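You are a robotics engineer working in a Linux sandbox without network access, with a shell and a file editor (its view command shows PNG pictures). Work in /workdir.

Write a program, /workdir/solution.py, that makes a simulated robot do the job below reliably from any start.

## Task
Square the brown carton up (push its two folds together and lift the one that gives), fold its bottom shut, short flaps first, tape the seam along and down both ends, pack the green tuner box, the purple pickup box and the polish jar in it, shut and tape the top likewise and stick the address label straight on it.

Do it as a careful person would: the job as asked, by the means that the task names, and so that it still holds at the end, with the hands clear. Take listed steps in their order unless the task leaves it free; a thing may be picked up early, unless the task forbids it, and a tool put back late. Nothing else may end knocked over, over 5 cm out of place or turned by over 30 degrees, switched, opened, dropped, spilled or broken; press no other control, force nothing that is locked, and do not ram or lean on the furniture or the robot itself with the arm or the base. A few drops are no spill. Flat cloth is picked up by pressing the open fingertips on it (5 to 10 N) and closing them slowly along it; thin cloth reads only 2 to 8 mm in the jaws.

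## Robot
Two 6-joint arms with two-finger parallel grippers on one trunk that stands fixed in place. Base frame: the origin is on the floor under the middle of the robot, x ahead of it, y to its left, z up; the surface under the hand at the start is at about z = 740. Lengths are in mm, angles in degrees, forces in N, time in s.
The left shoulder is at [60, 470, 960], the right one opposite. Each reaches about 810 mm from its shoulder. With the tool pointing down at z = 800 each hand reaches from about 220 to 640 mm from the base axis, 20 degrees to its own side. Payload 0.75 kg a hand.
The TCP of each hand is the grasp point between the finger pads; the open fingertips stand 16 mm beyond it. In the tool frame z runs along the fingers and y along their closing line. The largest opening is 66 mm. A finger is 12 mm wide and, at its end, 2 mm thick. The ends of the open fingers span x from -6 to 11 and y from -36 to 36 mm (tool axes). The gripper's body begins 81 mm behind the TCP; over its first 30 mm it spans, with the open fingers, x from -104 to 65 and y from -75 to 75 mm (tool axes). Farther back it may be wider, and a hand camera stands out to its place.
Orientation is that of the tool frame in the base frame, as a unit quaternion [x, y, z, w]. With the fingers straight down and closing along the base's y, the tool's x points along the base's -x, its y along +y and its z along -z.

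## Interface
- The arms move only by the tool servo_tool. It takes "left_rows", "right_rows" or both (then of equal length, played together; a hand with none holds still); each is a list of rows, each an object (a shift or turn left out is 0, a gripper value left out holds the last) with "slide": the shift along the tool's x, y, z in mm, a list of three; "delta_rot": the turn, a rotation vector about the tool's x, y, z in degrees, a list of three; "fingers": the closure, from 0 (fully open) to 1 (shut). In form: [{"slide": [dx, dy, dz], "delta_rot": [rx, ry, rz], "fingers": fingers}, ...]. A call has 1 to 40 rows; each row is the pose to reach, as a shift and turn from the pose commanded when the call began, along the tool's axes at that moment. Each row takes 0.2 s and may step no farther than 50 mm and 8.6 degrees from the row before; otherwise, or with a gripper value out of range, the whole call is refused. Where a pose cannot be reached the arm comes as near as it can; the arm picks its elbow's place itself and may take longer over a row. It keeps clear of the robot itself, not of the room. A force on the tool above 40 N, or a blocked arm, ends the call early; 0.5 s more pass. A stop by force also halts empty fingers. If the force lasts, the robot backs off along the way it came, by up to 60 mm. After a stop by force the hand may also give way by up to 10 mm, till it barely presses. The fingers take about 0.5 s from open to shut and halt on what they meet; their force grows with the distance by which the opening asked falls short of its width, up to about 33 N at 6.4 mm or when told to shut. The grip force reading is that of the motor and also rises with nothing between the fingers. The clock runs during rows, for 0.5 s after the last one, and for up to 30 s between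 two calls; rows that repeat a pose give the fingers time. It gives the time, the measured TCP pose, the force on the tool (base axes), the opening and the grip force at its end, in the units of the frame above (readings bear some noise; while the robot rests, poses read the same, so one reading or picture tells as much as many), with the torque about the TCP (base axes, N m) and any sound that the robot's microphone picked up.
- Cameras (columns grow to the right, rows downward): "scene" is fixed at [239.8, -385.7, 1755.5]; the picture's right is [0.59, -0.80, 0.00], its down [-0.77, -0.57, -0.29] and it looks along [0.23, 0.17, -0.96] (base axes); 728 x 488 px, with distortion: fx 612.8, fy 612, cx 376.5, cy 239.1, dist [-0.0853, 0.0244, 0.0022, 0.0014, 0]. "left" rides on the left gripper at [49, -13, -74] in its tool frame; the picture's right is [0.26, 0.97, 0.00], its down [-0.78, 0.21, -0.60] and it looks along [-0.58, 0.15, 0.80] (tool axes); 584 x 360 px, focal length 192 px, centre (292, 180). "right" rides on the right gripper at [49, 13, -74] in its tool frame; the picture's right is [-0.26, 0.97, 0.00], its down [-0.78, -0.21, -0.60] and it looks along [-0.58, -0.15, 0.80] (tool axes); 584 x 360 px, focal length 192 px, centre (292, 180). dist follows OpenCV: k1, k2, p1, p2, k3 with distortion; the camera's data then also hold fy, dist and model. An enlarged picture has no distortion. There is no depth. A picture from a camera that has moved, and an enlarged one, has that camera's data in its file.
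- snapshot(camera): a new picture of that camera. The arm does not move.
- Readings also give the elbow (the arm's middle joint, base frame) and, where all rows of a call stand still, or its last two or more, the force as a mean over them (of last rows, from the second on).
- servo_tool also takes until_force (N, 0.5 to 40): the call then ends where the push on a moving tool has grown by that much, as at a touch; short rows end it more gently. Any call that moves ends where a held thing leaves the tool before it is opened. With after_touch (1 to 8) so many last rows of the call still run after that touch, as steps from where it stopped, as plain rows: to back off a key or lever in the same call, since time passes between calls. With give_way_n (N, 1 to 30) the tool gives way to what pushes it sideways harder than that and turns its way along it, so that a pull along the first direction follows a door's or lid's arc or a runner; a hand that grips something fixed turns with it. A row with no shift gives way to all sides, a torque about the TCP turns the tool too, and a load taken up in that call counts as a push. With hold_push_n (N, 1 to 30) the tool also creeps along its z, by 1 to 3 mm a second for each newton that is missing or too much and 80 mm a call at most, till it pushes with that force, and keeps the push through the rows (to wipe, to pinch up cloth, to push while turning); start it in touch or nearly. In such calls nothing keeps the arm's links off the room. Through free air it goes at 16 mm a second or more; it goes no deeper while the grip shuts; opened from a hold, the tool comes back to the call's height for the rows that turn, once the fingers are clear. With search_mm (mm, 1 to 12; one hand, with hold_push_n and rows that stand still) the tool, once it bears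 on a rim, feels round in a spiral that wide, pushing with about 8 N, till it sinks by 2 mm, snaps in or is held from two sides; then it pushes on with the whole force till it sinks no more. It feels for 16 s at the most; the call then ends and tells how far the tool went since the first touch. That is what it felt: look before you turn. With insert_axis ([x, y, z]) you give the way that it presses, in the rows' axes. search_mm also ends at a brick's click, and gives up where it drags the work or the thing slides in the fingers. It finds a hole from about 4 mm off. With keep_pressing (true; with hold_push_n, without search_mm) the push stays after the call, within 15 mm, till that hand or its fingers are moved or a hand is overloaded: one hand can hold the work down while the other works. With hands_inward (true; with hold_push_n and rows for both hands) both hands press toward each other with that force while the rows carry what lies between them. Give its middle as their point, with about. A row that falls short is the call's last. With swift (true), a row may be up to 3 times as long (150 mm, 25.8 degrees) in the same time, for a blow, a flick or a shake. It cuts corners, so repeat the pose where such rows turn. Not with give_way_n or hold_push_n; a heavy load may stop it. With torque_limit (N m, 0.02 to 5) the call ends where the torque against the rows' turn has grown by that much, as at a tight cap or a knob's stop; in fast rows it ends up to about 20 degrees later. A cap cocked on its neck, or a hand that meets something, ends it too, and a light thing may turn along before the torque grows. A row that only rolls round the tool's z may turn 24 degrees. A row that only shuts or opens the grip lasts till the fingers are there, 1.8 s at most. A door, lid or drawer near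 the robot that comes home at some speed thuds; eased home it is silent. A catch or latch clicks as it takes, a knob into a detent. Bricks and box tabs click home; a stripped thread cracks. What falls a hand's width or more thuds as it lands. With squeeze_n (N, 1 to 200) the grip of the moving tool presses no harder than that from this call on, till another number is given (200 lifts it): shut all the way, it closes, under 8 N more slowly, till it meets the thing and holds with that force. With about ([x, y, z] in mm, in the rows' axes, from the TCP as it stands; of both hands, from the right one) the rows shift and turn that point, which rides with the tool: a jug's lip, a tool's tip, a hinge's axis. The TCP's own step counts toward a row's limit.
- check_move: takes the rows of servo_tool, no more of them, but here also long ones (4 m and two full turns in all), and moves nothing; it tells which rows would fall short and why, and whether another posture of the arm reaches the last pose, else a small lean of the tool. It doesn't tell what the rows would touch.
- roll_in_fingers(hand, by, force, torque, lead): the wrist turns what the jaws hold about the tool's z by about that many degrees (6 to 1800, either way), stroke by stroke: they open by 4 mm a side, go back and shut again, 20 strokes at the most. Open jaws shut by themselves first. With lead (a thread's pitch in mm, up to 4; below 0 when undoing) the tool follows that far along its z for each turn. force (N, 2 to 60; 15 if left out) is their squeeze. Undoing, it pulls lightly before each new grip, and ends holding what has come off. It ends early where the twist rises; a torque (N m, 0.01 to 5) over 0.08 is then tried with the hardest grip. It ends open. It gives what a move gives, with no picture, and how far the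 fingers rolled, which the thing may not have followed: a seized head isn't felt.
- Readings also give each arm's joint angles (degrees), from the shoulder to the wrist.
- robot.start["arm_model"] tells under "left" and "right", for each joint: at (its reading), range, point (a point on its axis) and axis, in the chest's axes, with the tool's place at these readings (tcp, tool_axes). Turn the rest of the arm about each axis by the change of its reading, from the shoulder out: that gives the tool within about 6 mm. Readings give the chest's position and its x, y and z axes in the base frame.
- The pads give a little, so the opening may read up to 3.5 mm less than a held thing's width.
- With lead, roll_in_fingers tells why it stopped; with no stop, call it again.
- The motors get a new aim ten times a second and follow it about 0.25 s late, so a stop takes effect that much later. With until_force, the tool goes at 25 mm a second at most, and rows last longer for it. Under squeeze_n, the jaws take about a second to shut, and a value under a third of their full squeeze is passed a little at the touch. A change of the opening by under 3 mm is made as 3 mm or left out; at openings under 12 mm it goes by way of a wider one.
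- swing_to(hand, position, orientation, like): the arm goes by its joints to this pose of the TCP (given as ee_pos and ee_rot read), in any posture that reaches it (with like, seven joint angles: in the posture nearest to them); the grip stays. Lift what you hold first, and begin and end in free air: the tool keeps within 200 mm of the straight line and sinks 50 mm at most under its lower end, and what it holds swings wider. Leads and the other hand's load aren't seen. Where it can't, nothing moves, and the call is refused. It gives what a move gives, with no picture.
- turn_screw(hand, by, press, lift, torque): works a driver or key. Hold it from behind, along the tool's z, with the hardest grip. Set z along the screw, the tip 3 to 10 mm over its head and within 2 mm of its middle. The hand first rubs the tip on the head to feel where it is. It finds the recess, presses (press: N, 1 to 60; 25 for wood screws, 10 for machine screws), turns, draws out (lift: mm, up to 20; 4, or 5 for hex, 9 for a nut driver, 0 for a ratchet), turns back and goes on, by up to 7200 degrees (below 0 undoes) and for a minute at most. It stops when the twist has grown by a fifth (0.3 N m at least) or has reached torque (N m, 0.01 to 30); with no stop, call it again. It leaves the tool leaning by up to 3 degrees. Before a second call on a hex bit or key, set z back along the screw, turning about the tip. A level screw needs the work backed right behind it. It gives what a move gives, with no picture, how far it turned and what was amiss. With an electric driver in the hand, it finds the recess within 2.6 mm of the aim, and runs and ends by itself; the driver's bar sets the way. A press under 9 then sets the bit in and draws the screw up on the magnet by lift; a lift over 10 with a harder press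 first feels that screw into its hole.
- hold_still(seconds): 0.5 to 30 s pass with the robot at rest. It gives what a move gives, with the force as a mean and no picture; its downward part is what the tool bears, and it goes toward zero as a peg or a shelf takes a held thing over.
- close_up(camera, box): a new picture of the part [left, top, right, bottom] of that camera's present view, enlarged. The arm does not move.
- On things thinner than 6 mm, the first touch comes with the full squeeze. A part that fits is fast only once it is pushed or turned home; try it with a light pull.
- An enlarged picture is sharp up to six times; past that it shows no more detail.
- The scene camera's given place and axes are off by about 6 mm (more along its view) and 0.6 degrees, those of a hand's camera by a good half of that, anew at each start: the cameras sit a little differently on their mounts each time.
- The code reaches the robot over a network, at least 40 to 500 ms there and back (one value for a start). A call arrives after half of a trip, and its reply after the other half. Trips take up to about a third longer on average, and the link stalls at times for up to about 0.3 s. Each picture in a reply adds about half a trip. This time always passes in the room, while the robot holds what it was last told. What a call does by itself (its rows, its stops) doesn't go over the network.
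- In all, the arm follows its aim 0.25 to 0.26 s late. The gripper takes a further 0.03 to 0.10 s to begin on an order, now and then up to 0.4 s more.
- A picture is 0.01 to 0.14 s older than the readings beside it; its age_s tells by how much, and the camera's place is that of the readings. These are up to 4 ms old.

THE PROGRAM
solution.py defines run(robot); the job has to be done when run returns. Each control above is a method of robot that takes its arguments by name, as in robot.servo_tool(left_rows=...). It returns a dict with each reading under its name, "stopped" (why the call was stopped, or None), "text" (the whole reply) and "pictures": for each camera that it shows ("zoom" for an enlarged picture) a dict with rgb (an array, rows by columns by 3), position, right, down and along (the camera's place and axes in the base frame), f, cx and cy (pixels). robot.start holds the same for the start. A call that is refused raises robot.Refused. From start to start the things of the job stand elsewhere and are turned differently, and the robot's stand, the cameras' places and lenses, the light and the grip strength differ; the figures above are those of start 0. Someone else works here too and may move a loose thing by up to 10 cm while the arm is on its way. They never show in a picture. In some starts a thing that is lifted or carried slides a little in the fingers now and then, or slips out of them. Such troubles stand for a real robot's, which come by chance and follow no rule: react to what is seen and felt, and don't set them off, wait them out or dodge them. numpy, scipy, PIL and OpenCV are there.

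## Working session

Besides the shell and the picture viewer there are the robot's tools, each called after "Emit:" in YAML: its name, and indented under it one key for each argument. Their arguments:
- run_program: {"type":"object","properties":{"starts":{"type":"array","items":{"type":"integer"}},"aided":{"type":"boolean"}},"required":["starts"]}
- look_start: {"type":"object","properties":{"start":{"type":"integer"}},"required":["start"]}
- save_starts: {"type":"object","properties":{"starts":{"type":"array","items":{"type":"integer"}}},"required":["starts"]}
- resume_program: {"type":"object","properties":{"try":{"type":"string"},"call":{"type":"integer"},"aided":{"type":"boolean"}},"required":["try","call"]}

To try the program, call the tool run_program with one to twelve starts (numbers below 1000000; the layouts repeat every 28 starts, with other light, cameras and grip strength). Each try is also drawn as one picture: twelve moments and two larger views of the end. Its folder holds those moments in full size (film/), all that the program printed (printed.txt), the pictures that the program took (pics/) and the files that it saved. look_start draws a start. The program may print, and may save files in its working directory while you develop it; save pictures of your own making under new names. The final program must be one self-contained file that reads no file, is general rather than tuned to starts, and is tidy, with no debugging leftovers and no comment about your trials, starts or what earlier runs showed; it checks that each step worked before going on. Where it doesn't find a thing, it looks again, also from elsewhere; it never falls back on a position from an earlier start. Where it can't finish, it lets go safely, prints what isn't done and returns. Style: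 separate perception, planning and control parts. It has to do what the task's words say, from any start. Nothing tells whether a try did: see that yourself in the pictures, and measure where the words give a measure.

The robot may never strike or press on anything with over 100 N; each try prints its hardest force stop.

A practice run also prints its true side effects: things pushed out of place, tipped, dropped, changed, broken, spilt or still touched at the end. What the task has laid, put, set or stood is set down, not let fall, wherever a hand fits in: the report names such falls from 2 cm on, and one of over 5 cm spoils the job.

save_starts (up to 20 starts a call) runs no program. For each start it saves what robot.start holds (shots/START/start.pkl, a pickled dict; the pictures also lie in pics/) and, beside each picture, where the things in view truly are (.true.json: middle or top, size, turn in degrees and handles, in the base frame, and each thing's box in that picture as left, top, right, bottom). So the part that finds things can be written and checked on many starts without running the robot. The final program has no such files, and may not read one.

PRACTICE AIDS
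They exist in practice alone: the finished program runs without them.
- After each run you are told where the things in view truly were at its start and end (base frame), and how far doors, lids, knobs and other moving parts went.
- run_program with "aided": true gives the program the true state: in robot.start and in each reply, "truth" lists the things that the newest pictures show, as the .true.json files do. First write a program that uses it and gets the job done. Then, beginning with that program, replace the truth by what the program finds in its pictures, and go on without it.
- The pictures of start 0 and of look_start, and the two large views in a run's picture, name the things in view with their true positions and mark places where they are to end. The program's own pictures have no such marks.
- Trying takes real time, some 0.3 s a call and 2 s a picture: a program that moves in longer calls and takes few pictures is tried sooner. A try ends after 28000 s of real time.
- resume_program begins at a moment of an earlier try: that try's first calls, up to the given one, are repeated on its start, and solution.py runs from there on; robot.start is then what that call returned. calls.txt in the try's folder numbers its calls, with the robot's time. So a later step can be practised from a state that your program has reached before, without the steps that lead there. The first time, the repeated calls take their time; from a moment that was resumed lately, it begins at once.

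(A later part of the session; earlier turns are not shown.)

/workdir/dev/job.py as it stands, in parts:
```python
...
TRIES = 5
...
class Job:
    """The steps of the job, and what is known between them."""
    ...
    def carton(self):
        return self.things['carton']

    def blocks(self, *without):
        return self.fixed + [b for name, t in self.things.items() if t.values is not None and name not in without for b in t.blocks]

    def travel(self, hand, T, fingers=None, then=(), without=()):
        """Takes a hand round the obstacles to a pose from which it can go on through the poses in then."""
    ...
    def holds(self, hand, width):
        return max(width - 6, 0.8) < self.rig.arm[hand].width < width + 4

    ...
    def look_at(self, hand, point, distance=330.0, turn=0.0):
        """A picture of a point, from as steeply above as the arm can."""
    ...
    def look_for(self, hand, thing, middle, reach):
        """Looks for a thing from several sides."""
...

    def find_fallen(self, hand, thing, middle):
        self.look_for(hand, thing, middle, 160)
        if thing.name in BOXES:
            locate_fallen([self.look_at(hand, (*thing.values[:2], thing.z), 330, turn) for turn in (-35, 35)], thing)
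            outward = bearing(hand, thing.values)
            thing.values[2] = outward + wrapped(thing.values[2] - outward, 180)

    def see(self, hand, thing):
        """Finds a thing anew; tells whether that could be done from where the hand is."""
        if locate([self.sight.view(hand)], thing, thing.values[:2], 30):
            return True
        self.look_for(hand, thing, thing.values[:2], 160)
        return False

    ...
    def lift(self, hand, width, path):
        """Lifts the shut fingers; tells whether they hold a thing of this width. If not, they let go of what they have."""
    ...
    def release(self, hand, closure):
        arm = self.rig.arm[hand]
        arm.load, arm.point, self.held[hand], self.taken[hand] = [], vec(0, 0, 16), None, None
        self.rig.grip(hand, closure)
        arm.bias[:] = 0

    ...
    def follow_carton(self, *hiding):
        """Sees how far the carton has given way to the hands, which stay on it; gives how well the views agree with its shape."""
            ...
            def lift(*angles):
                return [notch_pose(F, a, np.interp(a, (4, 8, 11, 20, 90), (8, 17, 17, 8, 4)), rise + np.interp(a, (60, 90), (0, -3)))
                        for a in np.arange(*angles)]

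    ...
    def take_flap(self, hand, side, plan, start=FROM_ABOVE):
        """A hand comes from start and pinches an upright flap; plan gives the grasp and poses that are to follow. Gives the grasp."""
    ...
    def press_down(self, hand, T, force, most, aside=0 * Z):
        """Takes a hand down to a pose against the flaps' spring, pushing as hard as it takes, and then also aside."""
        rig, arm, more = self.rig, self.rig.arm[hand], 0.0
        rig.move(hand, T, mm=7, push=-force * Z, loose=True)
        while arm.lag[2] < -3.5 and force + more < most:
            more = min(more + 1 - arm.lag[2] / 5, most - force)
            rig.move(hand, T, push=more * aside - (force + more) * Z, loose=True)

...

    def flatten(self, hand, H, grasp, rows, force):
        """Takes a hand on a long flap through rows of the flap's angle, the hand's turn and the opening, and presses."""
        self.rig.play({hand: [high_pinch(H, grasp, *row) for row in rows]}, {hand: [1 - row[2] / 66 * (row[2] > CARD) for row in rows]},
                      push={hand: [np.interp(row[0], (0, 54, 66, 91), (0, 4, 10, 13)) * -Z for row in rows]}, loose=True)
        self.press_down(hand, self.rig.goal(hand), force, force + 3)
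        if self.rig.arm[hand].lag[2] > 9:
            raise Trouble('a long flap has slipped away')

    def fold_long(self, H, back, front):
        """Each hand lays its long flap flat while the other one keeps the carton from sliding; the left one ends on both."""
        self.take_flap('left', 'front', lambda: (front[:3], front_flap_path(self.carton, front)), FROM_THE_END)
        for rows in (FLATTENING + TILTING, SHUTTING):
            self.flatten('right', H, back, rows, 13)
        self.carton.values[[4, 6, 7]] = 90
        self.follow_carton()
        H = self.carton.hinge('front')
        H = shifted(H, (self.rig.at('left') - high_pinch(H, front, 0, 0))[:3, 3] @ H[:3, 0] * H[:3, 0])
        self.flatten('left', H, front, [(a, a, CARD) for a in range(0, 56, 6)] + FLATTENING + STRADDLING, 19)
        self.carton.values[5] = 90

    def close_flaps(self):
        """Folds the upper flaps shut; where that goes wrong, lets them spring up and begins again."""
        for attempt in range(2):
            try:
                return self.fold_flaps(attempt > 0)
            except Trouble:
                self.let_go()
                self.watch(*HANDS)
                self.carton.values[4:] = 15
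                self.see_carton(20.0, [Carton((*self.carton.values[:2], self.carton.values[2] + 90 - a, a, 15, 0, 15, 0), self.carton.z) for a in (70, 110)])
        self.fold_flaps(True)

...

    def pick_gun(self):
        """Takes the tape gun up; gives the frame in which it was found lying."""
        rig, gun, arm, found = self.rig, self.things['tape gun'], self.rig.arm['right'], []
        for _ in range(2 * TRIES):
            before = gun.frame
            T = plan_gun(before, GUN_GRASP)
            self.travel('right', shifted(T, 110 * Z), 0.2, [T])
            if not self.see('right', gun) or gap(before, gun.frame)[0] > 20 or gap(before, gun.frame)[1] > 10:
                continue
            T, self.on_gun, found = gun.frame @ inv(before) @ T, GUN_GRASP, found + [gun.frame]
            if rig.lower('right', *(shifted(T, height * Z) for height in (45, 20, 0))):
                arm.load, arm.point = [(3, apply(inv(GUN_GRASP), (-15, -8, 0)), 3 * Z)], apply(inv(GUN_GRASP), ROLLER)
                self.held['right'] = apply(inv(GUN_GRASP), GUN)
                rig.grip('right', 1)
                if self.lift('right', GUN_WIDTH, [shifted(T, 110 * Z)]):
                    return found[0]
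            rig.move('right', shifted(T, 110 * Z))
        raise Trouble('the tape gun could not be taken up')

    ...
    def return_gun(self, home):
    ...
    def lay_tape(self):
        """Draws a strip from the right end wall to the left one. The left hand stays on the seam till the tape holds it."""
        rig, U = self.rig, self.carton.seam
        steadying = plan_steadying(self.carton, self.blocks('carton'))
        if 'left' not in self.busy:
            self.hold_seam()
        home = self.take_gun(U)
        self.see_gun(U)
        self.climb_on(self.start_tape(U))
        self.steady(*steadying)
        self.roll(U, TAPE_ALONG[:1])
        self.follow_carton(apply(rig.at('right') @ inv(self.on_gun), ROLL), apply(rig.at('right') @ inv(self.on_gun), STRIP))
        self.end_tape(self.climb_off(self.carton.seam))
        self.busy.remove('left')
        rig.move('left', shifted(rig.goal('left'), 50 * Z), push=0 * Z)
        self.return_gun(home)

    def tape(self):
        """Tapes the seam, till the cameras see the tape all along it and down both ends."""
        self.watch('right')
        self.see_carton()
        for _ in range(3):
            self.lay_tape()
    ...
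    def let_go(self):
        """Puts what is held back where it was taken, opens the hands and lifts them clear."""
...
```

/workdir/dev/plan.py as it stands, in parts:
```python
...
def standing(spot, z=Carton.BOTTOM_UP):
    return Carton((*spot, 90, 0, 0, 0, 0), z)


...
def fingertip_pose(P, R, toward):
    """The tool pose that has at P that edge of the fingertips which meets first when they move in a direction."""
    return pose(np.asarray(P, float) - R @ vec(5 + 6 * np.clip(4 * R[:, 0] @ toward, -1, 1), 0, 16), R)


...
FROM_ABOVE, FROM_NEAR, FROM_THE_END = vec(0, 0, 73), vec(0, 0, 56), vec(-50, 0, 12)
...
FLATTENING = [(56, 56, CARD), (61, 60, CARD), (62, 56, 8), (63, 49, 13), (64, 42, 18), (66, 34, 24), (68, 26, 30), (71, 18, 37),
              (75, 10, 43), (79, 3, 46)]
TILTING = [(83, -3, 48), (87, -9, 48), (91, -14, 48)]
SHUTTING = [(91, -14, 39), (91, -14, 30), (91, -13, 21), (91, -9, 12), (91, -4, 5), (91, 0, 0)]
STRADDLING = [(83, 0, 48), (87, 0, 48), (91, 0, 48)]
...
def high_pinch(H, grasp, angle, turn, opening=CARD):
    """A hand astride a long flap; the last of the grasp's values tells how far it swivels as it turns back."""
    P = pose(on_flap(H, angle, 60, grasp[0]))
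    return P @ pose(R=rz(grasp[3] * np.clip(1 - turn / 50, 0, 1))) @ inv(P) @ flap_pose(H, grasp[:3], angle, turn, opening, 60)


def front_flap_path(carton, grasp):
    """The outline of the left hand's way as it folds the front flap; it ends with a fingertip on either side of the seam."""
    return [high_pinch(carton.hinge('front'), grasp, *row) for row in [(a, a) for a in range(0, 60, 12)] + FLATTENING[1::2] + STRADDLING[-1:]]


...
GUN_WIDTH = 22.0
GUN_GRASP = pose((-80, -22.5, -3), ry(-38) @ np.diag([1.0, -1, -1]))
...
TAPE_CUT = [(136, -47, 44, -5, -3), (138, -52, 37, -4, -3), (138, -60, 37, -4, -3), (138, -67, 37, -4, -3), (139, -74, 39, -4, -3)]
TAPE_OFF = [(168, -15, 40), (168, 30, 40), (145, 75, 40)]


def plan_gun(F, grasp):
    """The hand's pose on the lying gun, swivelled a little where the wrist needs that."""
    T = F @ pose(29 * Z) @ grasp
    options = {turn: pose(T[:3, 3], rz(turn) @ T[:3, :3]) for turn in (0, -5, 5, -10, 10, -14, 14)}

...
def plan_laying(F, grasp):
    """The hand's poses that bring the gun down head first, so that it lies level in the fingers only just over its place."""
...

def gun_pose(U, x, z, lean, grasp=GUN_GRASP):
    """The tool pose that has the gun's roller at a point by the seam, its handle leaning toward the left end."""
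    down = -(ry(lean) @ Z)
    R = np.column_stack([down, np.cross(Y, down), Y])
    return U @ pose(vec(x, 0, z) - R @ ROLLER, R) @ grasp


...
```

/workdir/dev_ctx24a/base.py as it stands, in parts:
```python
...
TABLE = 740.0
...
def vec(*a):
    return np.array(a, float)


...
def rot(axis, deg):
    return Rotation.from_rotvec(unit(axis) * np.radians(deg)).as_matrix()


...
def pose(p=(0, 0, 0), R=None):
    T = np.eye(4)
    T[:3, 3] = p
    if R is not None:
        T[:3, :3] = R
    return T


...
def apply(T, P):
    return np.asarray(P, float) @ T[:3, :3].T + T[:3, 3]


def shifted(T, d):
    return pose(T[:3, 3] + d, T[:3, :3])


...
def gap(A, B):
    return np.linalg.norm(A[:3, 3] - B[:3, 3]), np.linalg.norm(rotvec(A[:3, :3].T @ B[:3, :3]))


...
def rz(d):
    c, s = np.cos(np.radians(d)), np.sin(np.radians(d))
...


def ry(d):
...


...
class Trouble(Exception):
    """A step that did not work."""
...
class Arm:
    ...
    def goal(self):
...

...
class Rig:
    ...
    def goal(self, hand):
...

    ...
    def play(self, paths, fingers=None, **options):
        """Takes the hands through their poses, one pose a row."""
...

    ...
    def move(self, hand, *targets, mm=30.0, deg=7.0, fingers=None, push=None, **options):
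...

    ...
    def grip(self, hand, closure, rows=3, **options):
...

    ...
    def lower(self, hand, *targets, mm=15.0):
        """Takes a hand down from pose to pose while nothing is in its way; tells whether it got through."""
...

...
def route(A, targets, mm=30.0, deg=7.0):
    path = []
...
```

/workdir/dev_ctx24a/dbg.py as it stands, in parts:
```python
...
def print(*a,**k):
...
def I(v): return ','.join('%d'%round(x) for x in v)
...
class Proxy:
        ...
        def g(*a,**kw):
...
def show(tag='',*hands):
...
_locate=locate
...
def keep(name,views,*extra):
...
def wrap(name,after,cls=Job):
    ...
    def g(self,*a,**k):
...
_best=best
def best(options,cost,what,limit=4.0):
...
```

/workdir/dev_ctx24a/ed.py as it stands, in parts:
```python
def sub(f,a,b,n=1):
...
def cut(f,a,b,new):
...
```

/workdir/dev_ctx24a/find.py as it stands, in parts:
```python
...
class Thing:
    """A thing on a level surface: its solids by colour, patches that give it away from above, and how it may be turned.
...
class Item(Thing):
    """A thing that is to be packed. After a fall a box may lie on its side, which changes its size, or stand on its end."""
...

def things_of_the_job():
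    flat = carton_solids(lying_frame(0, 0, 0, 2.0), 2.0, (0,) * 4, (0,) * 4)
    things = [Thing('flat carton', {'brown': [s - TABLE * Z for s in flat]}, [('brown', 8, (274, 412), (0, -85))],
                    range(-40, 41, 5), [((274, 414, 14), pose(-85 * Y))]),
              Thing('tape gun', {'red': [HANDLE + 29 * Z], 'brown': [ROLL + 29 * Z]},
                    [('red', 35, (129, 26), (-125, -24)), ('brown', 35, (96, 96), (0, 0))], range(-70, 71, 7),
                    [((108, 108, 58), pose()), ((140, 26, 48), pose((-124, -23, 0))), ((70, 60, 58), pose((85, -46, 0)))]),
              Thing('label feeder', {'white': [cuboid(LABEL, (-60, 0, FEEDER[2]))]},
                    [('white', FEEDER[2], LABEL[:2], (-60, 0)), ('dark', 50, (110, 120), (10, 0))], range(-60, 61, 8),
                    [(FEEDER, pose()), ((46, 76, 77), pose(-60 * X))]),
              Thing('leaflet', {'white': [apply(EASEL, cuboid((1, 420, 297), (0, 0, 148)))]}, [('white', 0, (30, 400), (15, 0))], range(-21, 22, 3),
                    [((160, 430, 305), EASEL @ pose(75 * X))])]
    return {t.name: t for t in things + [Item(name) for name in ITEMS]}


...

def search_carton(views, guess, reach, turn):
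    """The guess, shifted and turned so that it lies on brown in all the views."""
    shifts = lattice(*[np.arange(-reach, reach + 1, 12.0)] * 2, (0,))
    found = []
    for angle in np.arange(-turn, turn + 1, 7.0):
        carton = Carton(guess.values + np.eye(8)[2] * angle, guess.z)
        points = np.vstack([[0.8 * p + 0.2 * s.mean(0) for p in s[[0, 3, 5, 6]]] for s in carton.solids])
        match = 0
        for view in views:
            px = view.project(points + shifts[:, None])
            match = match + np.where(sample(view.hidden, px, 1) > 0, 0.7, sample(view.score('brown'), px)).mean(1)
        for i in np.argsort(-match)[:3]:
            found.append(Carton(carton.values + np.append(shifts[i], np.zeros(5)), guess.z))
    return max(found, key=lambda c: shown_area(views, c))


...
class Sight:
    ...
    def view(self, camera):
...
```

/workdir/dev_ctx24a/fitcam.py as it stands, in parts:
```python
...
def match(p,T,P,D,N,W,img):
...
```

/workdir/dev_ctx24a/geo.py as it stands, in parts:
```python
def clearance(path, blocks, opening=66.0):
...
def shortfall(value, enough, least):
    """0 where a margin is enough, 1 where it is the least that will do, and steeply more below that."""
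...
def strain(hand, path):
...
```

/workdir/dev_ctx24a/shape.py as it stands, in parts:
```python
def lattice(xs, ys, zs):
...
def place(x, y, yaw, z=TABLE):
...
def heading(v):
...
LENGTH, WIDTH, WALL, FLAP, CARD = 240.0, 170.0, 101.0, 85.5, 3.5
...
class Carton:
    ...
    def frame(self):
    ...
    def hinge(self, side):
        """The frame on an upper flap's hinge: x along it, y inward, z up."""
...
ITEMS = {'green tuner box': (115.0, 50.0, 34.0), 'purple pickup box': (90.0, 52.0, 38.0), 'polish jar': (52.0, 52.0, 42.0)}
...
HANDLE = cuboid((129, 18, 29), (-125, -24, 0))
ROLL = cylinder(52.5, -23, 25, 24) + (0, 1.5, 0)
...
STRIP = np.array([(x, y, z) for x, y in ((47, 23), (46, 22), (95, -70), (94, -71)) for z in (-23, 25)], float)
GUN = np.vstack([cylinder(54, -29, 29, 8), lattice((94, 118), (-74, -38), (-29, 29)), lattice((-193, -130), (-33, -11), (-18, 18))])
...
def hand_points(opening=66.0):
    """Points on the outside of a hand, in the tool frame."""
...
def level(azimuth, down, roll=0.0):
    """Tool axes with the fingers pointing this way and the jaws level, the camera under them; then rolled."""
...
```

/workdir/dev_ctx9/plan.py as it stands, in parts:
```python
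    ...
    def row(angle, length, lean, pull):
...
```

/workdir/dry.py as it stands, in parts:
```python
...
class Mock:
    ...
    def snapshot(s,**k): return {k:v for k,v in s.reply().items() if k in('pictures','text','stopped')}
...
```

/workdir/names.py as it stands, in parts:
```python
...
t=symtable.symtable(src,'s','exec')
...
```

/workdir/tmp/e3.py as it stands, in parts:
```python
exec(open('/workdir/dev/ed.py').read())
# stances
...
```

View /workdir/tmp/m.jpg

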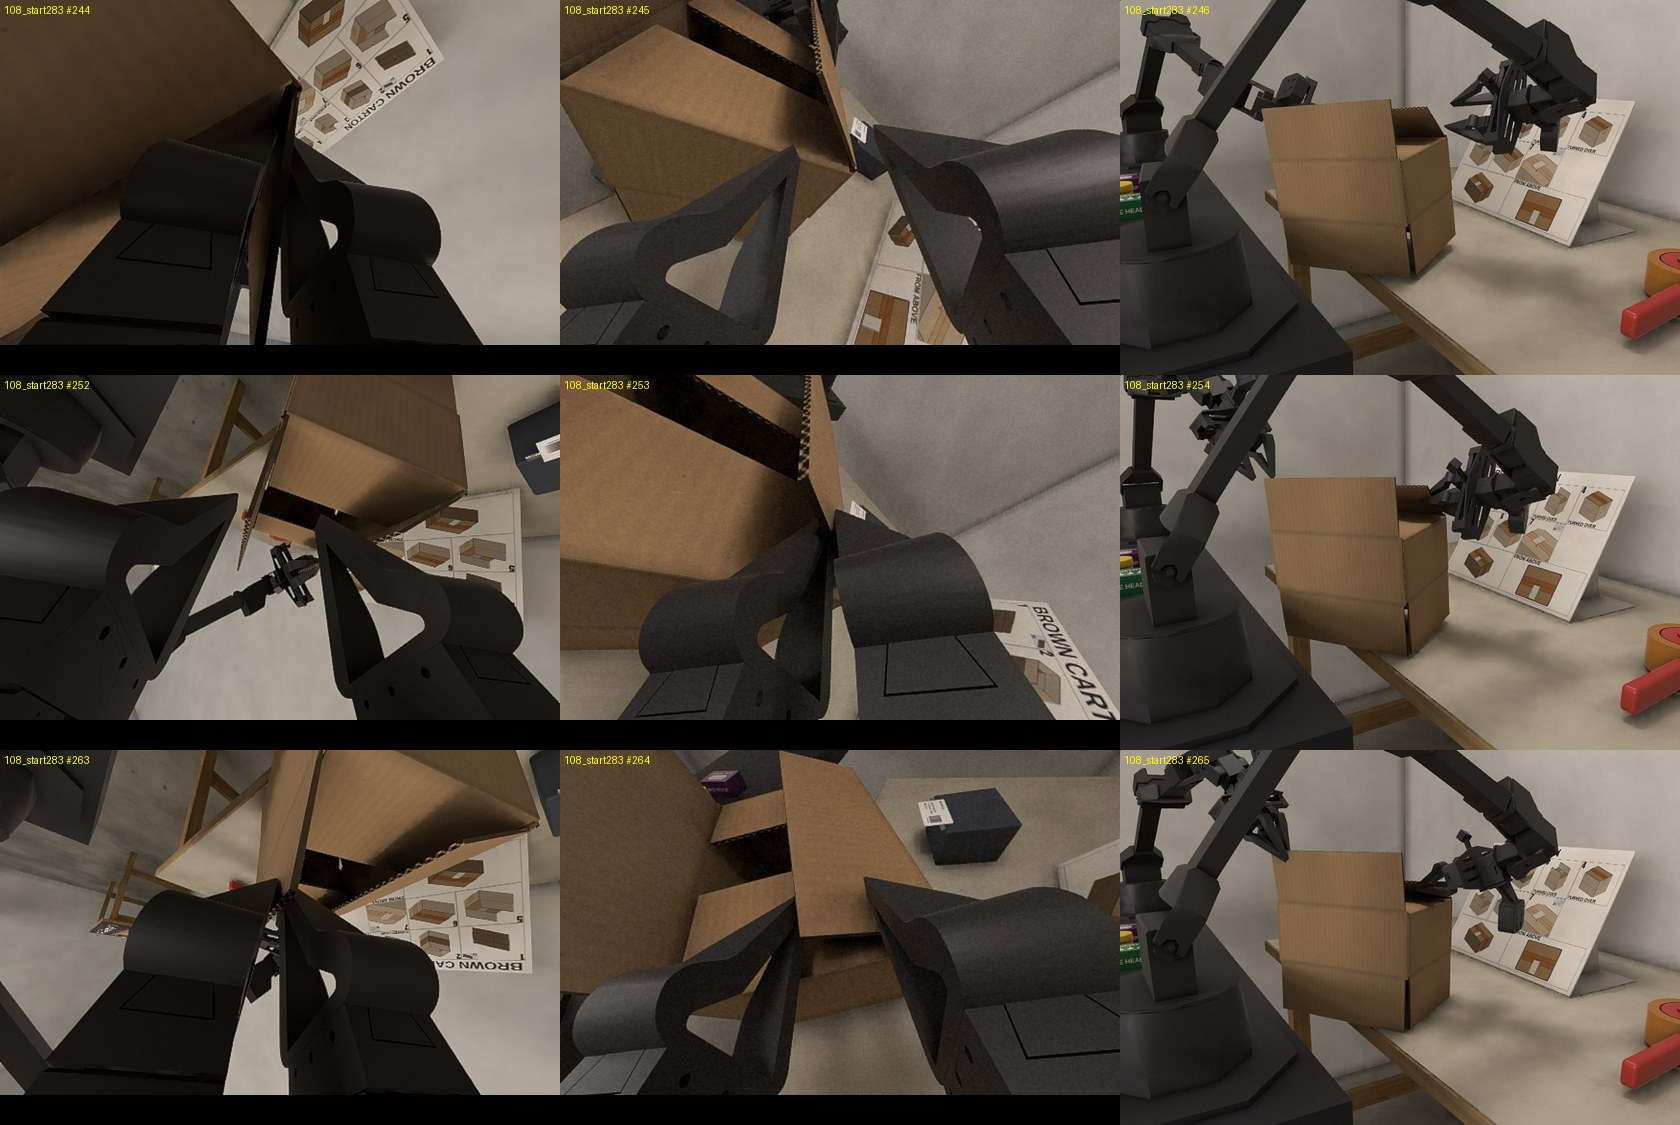

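```bash
cd /workdir; python3 - <<'E'
import glob,re,collections
R=collections.Counter();L=collections.Counter()
for f in glob.glob('runs/10[0-8]_*/log.txt'):
    on=False
    for l in open(f):
        if l.startswith('[hand_over]'): on=True
        if l.startswith('[fold_long]'): on=False
        m=re.match(r'\s+press (\w) (\S+),(\S+),(\S+) ',l)
        if on and m: (R if m[1]=='r' else L)[int(m[4])]+=1
print(sorted(R.items())); print(sorted(L.items()))
E
sed -n '/^def fingertip_pose/,/^def reaching/p;/^FLATTENING/,/^SURFACE/p' dev/plan.py; sed -n '/^def level/,/^def [a-z]/p;/^def place/,/^def [a-z]/p;/^def aim/,/^def [a-z]/p;/^def direction/,/^def [a-z]/p;/^def ry/,/^def [a-z]/p' dev/base.py; sed -n '/^class Model/,/^def fit(/p' dev/eye.py; grep -n "tape gun" dev/*.py | grep -v "^dev/\(x\|t[0-9]\|dbg\|gun\|e[0-9]\)" | cut -c1-170
```

```text
[(-15, 1), (-14, 1), (-4, 4), (-3, 29), (-2, 29), (-1, 20), (0, 16), (1, 3), (2, 1)]
[(-14, 1), (-7, 1), (-2, 1), (-1, 8), (0, 22), (1, 9), (2, 7), (3, 2), (4, 1)]
def fingertip_pose(P, R, toward):
    """The tool pose that has at P that edge of the fingertips which meets first when they move in a direction."""
    return pose(np.asarray(P, float) - R @ vec(5 + 6 * np.clip(4 * R[:, 0] @ toward, -1, 1), 0, 16), R)


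def reaching(U, point, way, toward=-Z):
FLATTENING = [(56, 56, CARD), (61, 60, CARD), (62, 56, 8), (63, 49, 13), (64, 42, 18), (66, 34, 24), (68, 26, 30), (71, 18, 37),
              (75, 10, 43), (79, 3, 46)]
TILTING = [(83, -3, 48), (87, -9, 48), (91, -14, 48)]
SHUTTING = [(91, -14, 39), (91, -14, 30), (91, -13, 21), (91, -9, 12), (91, -4, 5), (91, 0, 0)]
STRADDLING = [(83, 0, 48), (87, 0, 48), (91, 0, 48)]
SURFACE = 5.75
def aim(along, closing):
    """Tool axes with the fingers along one direction and the jaws' line nearest to another."""
    z = unit(along)
    y = unit(np.asarray(closing, float) - z * np.dot(closing, z))
    return np.column_stack([np.cross(y, z), y, z])


def blend(A, B, t):
def ry(d):
    c, s = np.cos(np.radians(d)), np.sin(np.radians(d))
    return np.array([[c, 0, s], [0, 1.0, 0], [-s, 0, c]])


def links(hand, q):
class Model:
    """A thing in some views: parts(values) gives its solids by colour; the values are expected within spread."""

    def __init__(self, parts, values, spread, views):
        self.parts, self.views = parts, views
        self.values, self.spread = np.array(values, float), np.array(spread, float)
        self.expected = self.values.copy()
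        self.agreement, self.seen = 0.0, 0

    def measure(self, reach, calibrate):
        """For each view: how far the edges lie off the outline, and how that changes with the values and the camera's errors."""
        variants = [self.parts(v) for v in [self.values] + list(self.values + 0.05 * np.eye(len(self.values)))]
        good = total = 0
        for view in self.views:
            T, error = view.pose(), view.optics.error[view.camera]
            moved = [view.pose(error + 0.05 * e) for e in np.eye(len(error))] if calibrate else []
            for colour, solids in variants[0].items():
                ends, share, normals = view.outline(solids, T)
                if len(ends):
                    points = between(np.vstack(solids), ends, share)
                    at = view.project(points, T)
                    shift, plain = view.edges(colour, at, normals, reach)
                    good, total = good + np.sum(plain & (np.abs(shift) < 2)), total + len(at)
                    others = [view.project(between(np.vstack(v[colour]), ends, share), T) for v in variants[1:]]
                    others += [view.project(points, M) for M in moved]
                    yield view.camera, shift[plain], ((np.array(others) - at) * normals).sum(2).T[plain] / 0.05
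        self.agreement, self.seen = good / max(total, 1), int(good)


def fit(models, reaches=(24, 16, 10, 6, 4, 3, 3), optics=None):
dev/find.py:48:              Thing('tape gun', {'red': [HANDLE + 29 * Z], 'brown': [ROLL + 29 * Z]},
dev/find.py:156:    """How the hand, at this pose, holds the tape gun; and how well the views agree with that."""
dev/job.py:5:REGIONS = {'flat carton': ((430, -140), (200, 220)), 'tape gun': ((480, -570), (220, 260)), 'label feeder': ((570, 110), (220, 230)),
dev/job.py:115:        regions = {name: REGIONS.get(name, ITEM_REGION) for name in ('tape gun', 'label feeder', *ITEMS)}
dev/job.py:120:                self.look_for('right' if name == 'tape gun' else 'left', self.things[name], *region)
dev/job.py:647:        """Takes the tape gun up; gives the frame in which it was found lying."""
dev/job.py:648:        rig, gun, arm, found = self.rig, self.things['tape gun'], self.rig.arm['right'], []
dev/job.py:663:        raise Trouble('the tape gun could not be taken up')
dev/job.py:666:        """Brings the tape gun to the carton's right end; gives the frame in which it lay."""
dev/job.py:670:            if self.carry('right', self.things['tape gun'], GUN_WIDTH, gun_pose(U, *GUN_SHOWN[0]), path):
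dev/job.py:672:        raise Trouble('the tape gun keeps slipping')
dev/job.py:675:        gun = self.things['tape gun']
dev/job.py:687:        raise Trouble('the tape gun could not be put back')
dev/job.py:701:        raise Trouble('the tape gun is not to be seen in the hand')
dev/job.py:754:        raise Trouble('the tape gun does not get onto the seam')
dev/lay.py:16:    print('%2d %4d %4d %4d ||'%(s,*c['centre'][:2],c['yaw']+90),*[rel(n) for n in('red tape gun','label feeder','green tuner box','purple pickup box','polis
dev/plan.py:372:    return options[best(options, cost, 'reach the tape gun', 12)]
dev/plan.py:388:    return path(best(range(0, 50, 7), cost, 'lay the tape gun down', 16))
```

```bash
cd /workdir; python3 - <<'E'
exec(open('/workdir/dev/ed.py').read())
sub('find',"""def things_of_the_job():
""","""class Gun(Thing):
    \"\"\"The tape gun. It lies flat on its plate; after a fall it may lie upside down or stand on the rim of its roll.\"\"\"

    STANCES = {'flat': pose(29 * Z), 'upside down': pose(29 * Z, rot(X, 180)),
               'roller up': pose(53 * Z, ry(-20) @ rot(X, -90)), 'roller down': pose(60 * Z, ry(-8) @ rot(X, 90))}

    def __init__(self):
        super().__init__('tape gun', {}, [], (), [((108, 108, 58), pose()), ((140, 26, 48), pose((-124, -23, 0))), ((70, 60, 58), pose((85, -46, 0)))])
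        self.lay('flat')

    @property
    def middle(self):
        \"\"\"The gun's own frame, in the middle of its roll.\"\"\"
        return self.frame @ pose(29 * Z)

    def lay(self, lie, fallen=False):
        self.lie, self.stance = lie, self.STANCES[lie] @ pose(-29 * Z)
        handle, roll, strip = (apply(self.STANCES[lie], solid) for solid in (HANDLE, ROLL, STRIP))
        self.solids = {'red': [handle], 'brown': [roll, strip] if fallen else [roll]}
        self.patches = [(colour, solid[:, 2].mean() + 6, np.ptp(solid, axis=0)[:2] + more, solid[:, :2].mean(0))
                        for colour, solid, more in (('red', handle, (0, 8)), ('brown', roll, (-9, -9)))]
        self.turns = range(-180, 180, 7) if fallen else range(-70, 71, 7)


def things_of_the_job():
""")
s=open('/workdir/dev/find.py').read(); a=s.index("              Thing('tape gun', {'red'"); b=s.index("              Thing('label feeder'")
open('/workdir/dev/find.py','w').write(s[:a]+s[b:])
sub('find',"for t in things + [Item(name) for name in ITEMS]}","for t in things + [Gun()] + [Item(name) for name in ITEMS]}")
sub('find',"""def search_carton(views, guess, reach, turn):
""","""def locate_tumbled(views, gun, middle, reach):
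    \"\"\"Finds how the tape gun has come to lie, and where; tells whether it did.\"\"\"
    found = [(-np.inf, gun.lie, gun.values)]
    for lie in Gun.STANCES:
        gun.lay(lie, True)
        if locate(views, gun, middle, reach):
            found.append((shown_area(views, gun), lie, gun.values))
    _, lie, gun.values = max(found, key=lambda f: f[0])
    gun.lay(lie)
    return len(found) > 1


def search_carton(views, guess, reach, turn):
""")
sub('plan',"""def gun_pose(U, x, z, lean, grasp=GUN_GRASP):
""","""def plan_toppling(gun, blocks):
    \"\"\"Shut fingertips push the top of the standing gun's roll toward its plate.\"\"\"
    top, way = gun.middle[:3, 3] + 36 * Z, -gun.middle[:3, 2]
    paths = [[fingertip_pose(top + along * way + up * Z, level(a, slope), way) for along, up in ((-55, 80), (-55, 0), (30, 0), (30, 80))]
             for a in range(0, 360, 30) for slope in (90, 75, 60)]
    return best(paths, lambda path: strain('right', path) + shortfall(clearance(path, blocks, 0), 20, 5)
                + shortfall(clearance(path[:2], gun.blocks, 0), 20, 5) - path[0][:3, 2] @ way, 'push the tape gun over', 8)


def swinging(G, slant, flip, rows, share=1.0):
    \"\"\"A hand on the handle's tail, slanted from the gun's top toward its nose, takes that through rows of the way forward and up.\"\"\"
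    T = G @ pose((-160, -24, 0), ry(-slant) @ np.diag([1.0, -1, -1]) @ rz(flip))
    return [shifted(T, share * forward * G[:3, 0] + up * Z) for forward, up in rows]


def plan_righting(gun, F, blocks):
    \"\"\"The way that hoists the gun by its tail till it hangs in the fingers, and the one that lays it down flat near the frame F.\"\"\"
    def cheapest(ways, blocks):
        return min(((more + strain('right', route(path[0], path[1:], 40)) + shortfall(clearance(path, blocks, 53), 10, 2), path)
                    for more, path in ways), key=lambda way: way[0])

    def ways(flip):
        ups = [(1 - share + abs(slant) / 100, swinging(gun.middle, slant if gun.lie == 'flat' else 180 - slant, flip, HOISTING, share))
               for slant in range(-30, 46, 15) for share in (1, 0.5, 0)]
        downs = [(abs(x - F[0, 3]) / 200, swinging(shifted(F, vec(x - F[0, 3], 0, 29)), 38, flip, LOWERING)) for x in (F[0, 3], 520, 480, 440)]
        return cheapest(ups, blocks + gun.blocks), cheapest(downs, blocks)

    (_, up), (_, down) = best([ways(flip) for flip in (0, 180)], lambda both: both[0][0] + both[1][0], 'right the tape gun', 10)
    return up, down


def gun_pose(U, x, z, lean, grasp=GUN_GRASP):
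""")
sub('plan',"""TAPE_OFF = [(168, -15, 40), (168, 30, 40), (145, 75, 40)]
""","""TAPE_OFF = [(168, -15, 40), (168, 30, 40), (145, 75, 40)]

# The way of the handle's tail as the gun swings up about its nose: how far forward and how far up it is.
SWING = [(0, 0), (3, 21), (15, 66), (42, 121), (78, 166), (112, 196), (153, 221)]
HOISTING = [(0, 90)] + SWING + [(208, 246), (218, 310)]
LOWERING = [(338, 306), (318, 263)] + SWING[::-1]
""")
sub('job',"""    def find_fallen(self, hand, thing, middle):
        self.look_for(hand, thing, middle, 160)
""","""    def find_fallen(self, hand, thing, middle):
        if thing.name == 'tape gun':
            return self.right_gun(middle)
        self.look_for(hand, thing, middle, 160)
""")
sub('job',"""    def pick_gun(self):
""","""    def find_gun(self, middle):
        \"\"\"Finds the tape gun, however it lies: first from afar, then from nearer.\"\"\"
        gun = self.things['tape gun']
        for distance, reach in ((470, 240), (360, 90)):
            views = [self.look_at('right', (*middle, TABLE), distance, turn) for turn in (-40, 0, 40)]
            if not locate_tumbled(views + [self.sight.view('scene')], gun, middle, reach) and reach < 100:
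                raise Trouble('the tape gun is not to be seen')
            middle = apply(gun.middle, -35 * X)[:2]

    def right_gun(self, middle):
        \"\"\"Finds the fallen tape gun and sees to it that it lies flat, so that it can be taken up.\"\"\"
        rig, gun = self.rig, self.things['tape gun']
        before = gun.frame
        for _ in range(TRIES):
            self.find_gun(middle)
            T, middle = gun.middle @ GUN_GRASP, gun.values[:2]
            if gun.lie == 'flat' and strain('right', [shifted(T, 110 * Z), T]) < 4:
                return
            if gun.lie in ('flat', 'upside down'):
                middle = self.hoist_gun(*plan_righting(gun, before, self.blocks('tape gun')))
            else:
                first, *path = plan_toppling(gun, self.blocks('tape gun'))
                self.travel('right', first, 1, path)
                rig.move('right', *path, mm=7)
                rig.grip('right', 0)
        raise Trouble('the tape gun could not be laid flat')

    def hoist_gun(self, up, down):
        \"\"\"Lifts the gun by its tail, so that it swings in the fingers, and lays it down anew; gives where to look for it.\"\"\"
        rig, arm = self.rig, self.rig.arm['right']
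        self.travel('right', up[0], 0.2, up[1:])
        if rig.lower('right', *(shifted(up[1], height * Z) for height in (45, 20, 0))):
            arm.load, self.held['right'] = [(3, 0 * Z, 3 * Z)], lattice((-90, 90), (-70, 70), (150, 290))
            rig.grip('right', 1)
            if self.lift('right', GUN_WIDTH, up[2:]):
                self.travel('right', down[0], then=down[1:], without=['tape gun'])
                if self.holds('right', GUN_WIDTH):
                    rig.move('right', *down[1:], mm=12)
        self.release('right', 0.2)
        rig.move('right', shifted(rig.goal('right'), 100 * Z), fingers=0.2)
        return rig.at('right')[:2, 3]

    def pick_gun(self):
""")
sub('job',"""        self.return_gun(home)

    def tape""","""        try:
            self.return_gun(home)
        except Trouble as trouble:
            self.flaws.append('putting the tape gun back (%s)' % trouble)
            self.let_go()

    def tape""")
cut('job',"    def flatten(self","    def close_flaps","""    def flatten(self, hand, H, grasp, rows, force):
        \"\"\"Takes a hand on a long flap through rows of the flap's angle, the hand's turn and the opening, and presses.

        Where the hand stays up, its inner finger is under the flap: it tries again farther in. Gives the hinge that it went by.
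        \"\"\"
        for _ in range(4):
            path = [high_pinch(H, grasp, *row) for row in rows]
            self.rig.play({hand: path}, {hand: [1 - row[2] / 66 * (row[2] > CARD) for row in rows]},
                          push={hand: [np.interp(row[0], (0, 54, 66, 91), (0, 4, 10, 13)) * -Z for row in rows]}, loose=True)
            self.press_down(hand, path[-1], force, force + 3)
            height = self.rig.at(hand)[2, 3] - path[-1][2, 3]
            if height < -9:
                raise Trouble('a long flap has slipped away')
            if height < 9:
                return H
            H, rows = shifted(H, 8 * H[:3, 1]), rows[-6:]
        raise Trouble('a long flap does not go down')

    def fold_long(self, H, back, front):
        \"\"\"Each hand lays its long flap flat while the other one keeps the carton from sliding; the left one ends on both.\"\"\"
        self.take_flap('left', 'front', lambda: (front[:3], front_flap_path(self.carton, front)), FROM_THE_END)
        for rows in (FLATTENING + TILTING, SHUTTING):
            H = self.flatten('right', H, back, rows, 13)
        self.carton.values[[4, 6, 7]] = 90
        self.follow_carton()
        H = self.carton.hinge('front')
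        H = shifted(H, (self.rig.at('left') - high_pinch(H, front, 0, 0))[:3, 3] @ H[:3, 0] * H[:3, 0])
        self.flatten('left', H, front, [(a, a, CARD) for a in range(0, 56, 6)] + FLATTENING + STRADDLING, 19)
        self.carton.values[5] = 90

""")
E
cat dev/ed.py; grep -n "def close_flaps" dev/job.py; sed -n '/    def hinge/,/^    def [a-z]/p' dev/shape.py
cat > dev/xd.py <<'E'
def gun_truth(tag):
    j=JOB; j.rig.robot.snapshot(camera='right'); t=TRUTH.get('red tape gun',{}); g=j.things['tape gun']
    print('   GUN',tag,'#%d'%j.rig.robot.n,g.lie,I(g.values),'handle',I(apply(g.middle,(-125,-24,0))),'| true',t.get('centre'),t.get('yaw'),t.get('tilt'),t.get('handles'),'' if t.get('n')==j.rig.robot.n else 'OLD')
_lt=locate_tumbled; _sa=shown_area; AREAS=[]
def shown_area(views,thing):
    r=_sa(views,thing)
    if getattr(thing,'name','')=='tape gun': AREAS.append('%s:%d'%(thing.lie,r/100))
    return r
def locate_tumbled(views,gun,middle,reach):
    AREAS.clear(); t=time.process_time(); r=_lt(views,gun,middle,reach); print('   tumbled',r,*AREAS,'cpu %.0f'%(time.process_time()-t))
    keep('gun',views,middle,reach,dict(TRUTH.get('red tape gun',{}))); gun_truth('seen'); return r
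def locate(views,thing,middle,reach): return _locate(views,thing,middle,reach)
wrap('hoist_gun',lambda j,r,*a:show('hoisted','right'))
wrap('lift',lambda j,r,h,w,path:len(path)>4 and gun_truth('hanging %s w %.1f z %.0f'%(r,j.rig.arm[h].width,j.rig.at(h)[2,3])))
def drop(j,home,kind):
    gun=j.things['tape gun']
    if kind=='over':
        j.see('right',gun); gun.values[:2]-=48*gun.frame[:2,1]; gun.lay('upside down'); up,down=plan_righting(gun,home,j.blocks('tape gun'))
        up=[T@pose(R=rz(0)) for T in up]
        raise Trouble('x')
def x_drop(j):
    gun=j.things['tape gun']; rig=j.rig; k0=int(rig.robot.start['left_ee_pos'][0]); rng=np.random.default_rng(k0); home=None
    for k in range(k0,k0+4):
        kind=('over','left','right','head')[k%4]
        try:
            print('TRIAL',kind)
            if kind=='over':
                T=plan_gun(gun.frame,GUN_GRASP); j.travel('right',shifted(T,110*Z),0.2,[T]); j.see('right',gun); home=gun.frame if home is None else home
                def both(flip,yaw):
                    return swinging(gun.middle,15,flip,HOISTING,0.7),swinging(place(500,home[1,3],yaw,TABLE+29)@pose(R=rot(X,180)),180-38,flip,LOWERING)
                up,down=_best([both(f,y+rng.uniform(-10,10)) for f in (0,180) for y in (0,-30,-55)],lambda b:sum(strain('right',route(p[0],p[1:],40)) for p in b)+rng.uniform(0,1),'x',20)
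                middle=j.hoist_gun(up,down)
            else:
                f=j.pick_gun(); home=f if home is None else home
                if kind=='head': T=plan_laying(home,GUN_GRASP)[0]
                else:
                    def at(roll,pitch,yaw):
                        G=place(max(home[0,3],500),home[1,3],yaw,TABLE)@pose(R=ry(pitch)@rot(X,roll)); T=G@GUN_GRASP
                        return shifted(T,(TABLE+22-min(apply(G,GUN)[:,2].min(),apply(T,hand_points())[:,2].min()))*Z)
                    T=_best([at(r*(1 if kind=='left' else -1),p,y) for r in (85,100) for p in (0,10,20) for y in (-30,-15,0,15,30)],lambda T:strain('right',[shifted(T,100*Z),T])+(T[2,3]-TABLE)/100,'x',30)
                    j.travel('right',shifted(T,100*Z),then=[T],without=['tape gun'])
                j.travel('right',T,without=['tape gun']) if kind=='head' else rig.move('right',T,mm=15)
                j.release('right',0); middle=rig.at('right')[:2,3]
                rig.move('right',shifted(rig.goal('right'),-70*rig.goal('right')[:3,2]),shifted(rig.goal('right'),-70*rig.goal('right')[:3,2]+100*Z))
            gun.values=vec(*home[:2,3],heading(home[:,0]))
            j.right_gun(middle)
            if gap(gun.frame,home)[0]>22 or gap(gun.frame,home)[1]>14: j.pick_gun(); j.return_gun(home)
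            gun_truth('RIGHTED '+I(gap(gun.frame,home)))
        except Trouble as e:
            print('TRIAL FAILED',kind,e); gun_truth('failed'); j.let_go()
            if gun.lie!='flat' or kind=='over': return
_flatten=Job.flatten; OFF={}
def x_off(j): OFF.update(right=12,left=9)
def flatten(self,hand,H,*a):
    return _flatten(self,hand,shifted(H,-OFF.pop(hand,0)*H[:3,1]),*a)
Job.flatten=flatten
E
python3 - <<'E'
s=open('/workdir/dev/xd.py').read(); a=s.index('def drop('); b=s.index('def x_drop'); open('/workdir/dev/xd.py','w').write(s[:a]+s[b:])
E
./mk.py survey,x_drop xd; ./names.py | tail -5; cat > tmp/q.py <<'E'
np.set_printoptions(precision=0,suppress=True,linewidth=200)
import time
T=things_of_the_job(); g=T['tape gun']; print(g.patches)
l=T['leaflet']; l.values=vec(748,-203,0); c=standing((400,-200,30)); blocks=l.blocks+c.blocks
for home in [(520,-560,10),(620,-680,17),(450,-490,10)]:
  F=place(*home)
  for lie,v in [('upside down',(520,-560,10)),('upside down',(690,-690,-63)),('upside down',(480,-560,170)),('upside down',(460,-730,29)),('upside down',(500,-600,100)),('flat',(520,-600,-110)),('flat',(470,-600,160)),('roller up',(390,-587,-8)),('roller down',(600,-650,-40)),('roller up',(520,-550,150))]:
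    g.lay(lie); g.values=vec(*v); t=time.time()
    try:
        if lie in('flat','upside down'):
            up,down=plan_righting(g,F,blocks); print(home,lie,v,'up',up[1][:3,3],100*up[1][:3,2],up[-1][:3,3],'%.1f'%strain('right',route(up[0],up[1:],40)),'down',down[-1][:3,3],100*down[-1][:3,0],'%.1f'%strain('right',route(down[0],down[1:],40)),'%.1fs'%(time.time()-t))
        else:
            p=plan_toppling(g,blocks); print(home,lie,v,p[1][:3,3],100*p[1][:3,2])
    except Trouble as e: print(home,lie,v,e)
E
python3 dev/t9.py "$(cat tmp/q.py)" | grep -v "^plan"
```

```text
def sub(f,a,b,n=1):
    f='/workdir/dev/'+f+'.py'; s=open(f).read(); assert s.count(a)>=1,(f,a); open(f,'w').write(s.replace(a,b) if n==0 else s.replace(a,b,n))
def cut(f,a,b,new):
    f='/workdir/dev/'+f+'.py'; s=open(f).read(); i=s.index(a); j=len(s) if b is None else s.index(b,i); open(f,'w').write(s[:i]+new+s[j:])
def add(f,new):
    open('/workdir/dev/'+f+'.py','a').write(new)
618:    def close_flaps(self):
    def hinge(self, side):
        """The frame on an upper flap's hinge: x along it, y inward, z up."""
        F, length = wall_frames(self.values[3])[SIDES.index(side)]
        return self.frame @ F @ pose((0, 0, hinge_height(length)))

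    @property
    def solids(self):
unused: _notes run x_drop x_off
unused methods: Job.survey Job.clear_table Job.stand_up Job.close_flaps Job.tape Job.turn_over Job.pack Job.label
unknown attrs: set()
twice: {'locate_fallen', 'Rig', 'shown_area', 'STAGES', 'fit_gun', 'Job', 'nearest', 'best', 'locate_tumbled', 'tape_is_whole', 'locate', 'fit_carton', 'ERRORS'}
[('red', np.float64(35.0), array([129.,  26.]), array([-125.,  -24.])), ('brown', np.float64(36.0), array([96., 96.]), array([-0.,  1.]))]
(520, -560, 10) upside down (520, -560, 10) up [ 358. -564.  769.] [ 25.   4. -97.] [ 573. -526. 1079.] 0.3 down [ 367. -611.  769.] [78. 14. 62.] 0.0 0.2s
(520, -560, 10) upside down (690, -690, -63) up [ 639. -537.  769.] [ 32. -63. -71.] [ 639. -537. 1079.] 0.0 down [ 367. -611.  769.] [78. 14. 62.] 0.0 0.1s
(520, -560, 10) upside down (480, -560, 170) up [ 633. -611.  769.] [ 25.  -4. -97.] [ 419. -574. 1079.] 0.0 down [ 367. -611.  769.] [-78. -14. -62.] 0.0 0.2s
(520, -560, 10) upside down (460, -730, 29) up [ 308. -787.  769.] [   0.   -0. -100.] [ 499. -681. 1079.] 0.0 down [ 367. -611.  769.] [78. 14. 62.] 0.0 0.2s
(520, -560, 10) upside down (500, -600, 100) up [ 504. -762.  769.] [   0.    0. -100.] [ 466. -547. 1079.] 0.0 down [ 367. -611.  769.] [78. 14. 62.] 0.0 0.2s
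(520, -560, 10) flat (520, -600, -110) up [ 552. -441.  769.] [   0.    0. -100.] [ 478. -646. 1079.] 0.0 down [ 367. -611.  769.] [78. 14. 62.] 0.0 0.2s
(520, -560, 10) flat (470, -600, 160) up [ 629. -632.  769.] [ 24.  -9. -97.] [ 424. -558. 1079.] 0.0 down [ 367. -611.  769.] [78. 14. 62.] 0.0 0.2s
(520, -560, 10) roller up (390, -587, -8) [ 398. -524.  842.] [ -0. -50. -87.]
(520, -560, 10) roller down (600, -650, -40) [ 560. -700.  849.] [ 25.  43. -87.]
(520, -560, 10) roller up (520, -550, 150) [ 488. -605.  842.] [ 25.  43. -87.]
(620, -680, 17) upside down (520, -560, 10) up [ 358. -564.  769.] [ 25.   4. -97.] [ 573. -526. 1079.] 0.3 down [ 334. -750.  769.] [75. 23. 62.] 0.0 0.2s
(620, -680, 17) upside down (690, -690, -63) up [ 639. -537.  769.] [ 32. -63. -71.] [ 639. -537. 1079.] 0.0 down [ 334. -750.  769.] [75. 23. 62.] 0.0 0.1s
(620, -680, 17) upside down (480, -560, 170) up [ 633. -611.  769.] [ 25.  -4. -97.] [ 419. -574. 1079.] 0.0 down [ 334. -750.  769.] [-75. -23. -62.] 0.0 0.1s
(620, -680, 17) upside down (460, -730, 29) up [ 308. -787.  769.] [   0.   -0. -100.] [ 499. -681. 1079.] 0.0 down [ 334. -750.  769.] [75. 23. 62.] 0.0 0.2s
(620, -680, 17) upside down (500, -600, 100) up [ 504. -762.  769.] [   0.    0. -100.] [ 466. -547. 1079.] 0.0 down [ 334. -750.  769.] [75. 23. 62.] 0.0 0.2s
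(620, -680, 17) flat (520, -600, -110) up [ 552. -441.  769.] [   0.    0. -100.] [ 478. -646. 1079.] 0.0 down [ 334. -750.  769.] [75. 23. 62.] 0.0 0.2s
(620, -680, 17) flat (470, -600, 160) up [ 629. -632.  769.] [ 24.  -9. -97.] [ 424. -558. 1079.] 0.0 down [ 334. -750.  769.] [75. 23. 62.] 0.0 0.1s
(620, -680, 17) roller up (390, -587, -8) [ 398. -524.  842.] [ -0. -50. -87.]
(620, -680, 17) roller down (600, -650, -40) [ 560. -700.  849.] [ 25.  43. -87.]
(620, -680, 17) roller up (520, -550, 150) [ 488. -605.  842.] [ 25.  43. -87.]
(450, -490, 10) upside down (520, -560, 10) up [ 358. -564.  769.] [ 25.   4. -97.] [ 573. -526. 1079.] 0.3 down [ 367. -541.  769.] [78. 14. 62.] 0.4 0.2s
(450, -490, 10) upside down (690, -690, -63) up [ 639. -537.  769.] [ 32. -63. -71.] [ 639. -537. 1079.] 0.0 down [ 367. -541.  769.] [78. 14. 62.] 0.4 0.1s
(450, -490, 10) upside down (480, -560, 170) up [ 633. -611.  769.] [ 25.  -4. -97.] [ 419. -574. 1079.] 0.0 down [ 367. -541.  769.] [-78. -14. -62.] 0.7 0.2s
(450, -490, 10) upside down (460, -730, 29) up [ 308. -787.  769.] [   0.   -0. -100.] [ 499. -681. 1079.] 0.0 down [ 367. -541.  769.] [78. 14. 62.] 0.4 0.2s
(450, -490, 10) upside down (500, -600, 100) up [ 504. -762.  769.] [   0.    0. -100.] [ 466. -547. 1079.] 0.0 down [ 367. -541.  769.] [78. 14. 62.] 0.4 0.2s
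(450, -490, 10) flat (520, -600, -110) up [ 552. -441.  769.] [   0.    0. -100.] [ 478. -646. 1079.] 0.0 down [ 367. -541.  769.] [78. 14. 62.] 0.4 0.2s
(450, -490, 10) flat (470, -600, 160) up [ 629. -632.  769.] [ 24.  -9. -97.] [ 424. -558. 1079.] 0.0 down [ 367. -541.  769.] [78. 14. 62.] 0.4 0.2s
(450, -490, 10) roller up (390, -587, -8) [ 398. -524.  842.] [ -0. -50. -87.]
(450, -490, 10) roller down (600, -650, -40) [ 560. -700.  849.] [ 25.  43. -87.]
(450, -490, 10) roller up (520, -550, 150) [ 488. -605.  842.] [ 25.  43. -87.]
```

Emit:
save_starts:
  starts: [311,297,303,306]

```text
shots/311: start.pkl, pics/000_scene.true.json, pics/000_right.true.json, pics/000_left.true.json
shots/297: start.pkl, pics/000_scene.true.json, pics/000_right.true.json, pics/000_left.true.json
shots/303: start.pkl, pics/000_scene.true.json, pics/000_right.true.json, pics/000_left.true.json
shots/306: start.pkl, pics/000_scene.true.json, pics/000_right.true.json, pics/000_left.true.json
```

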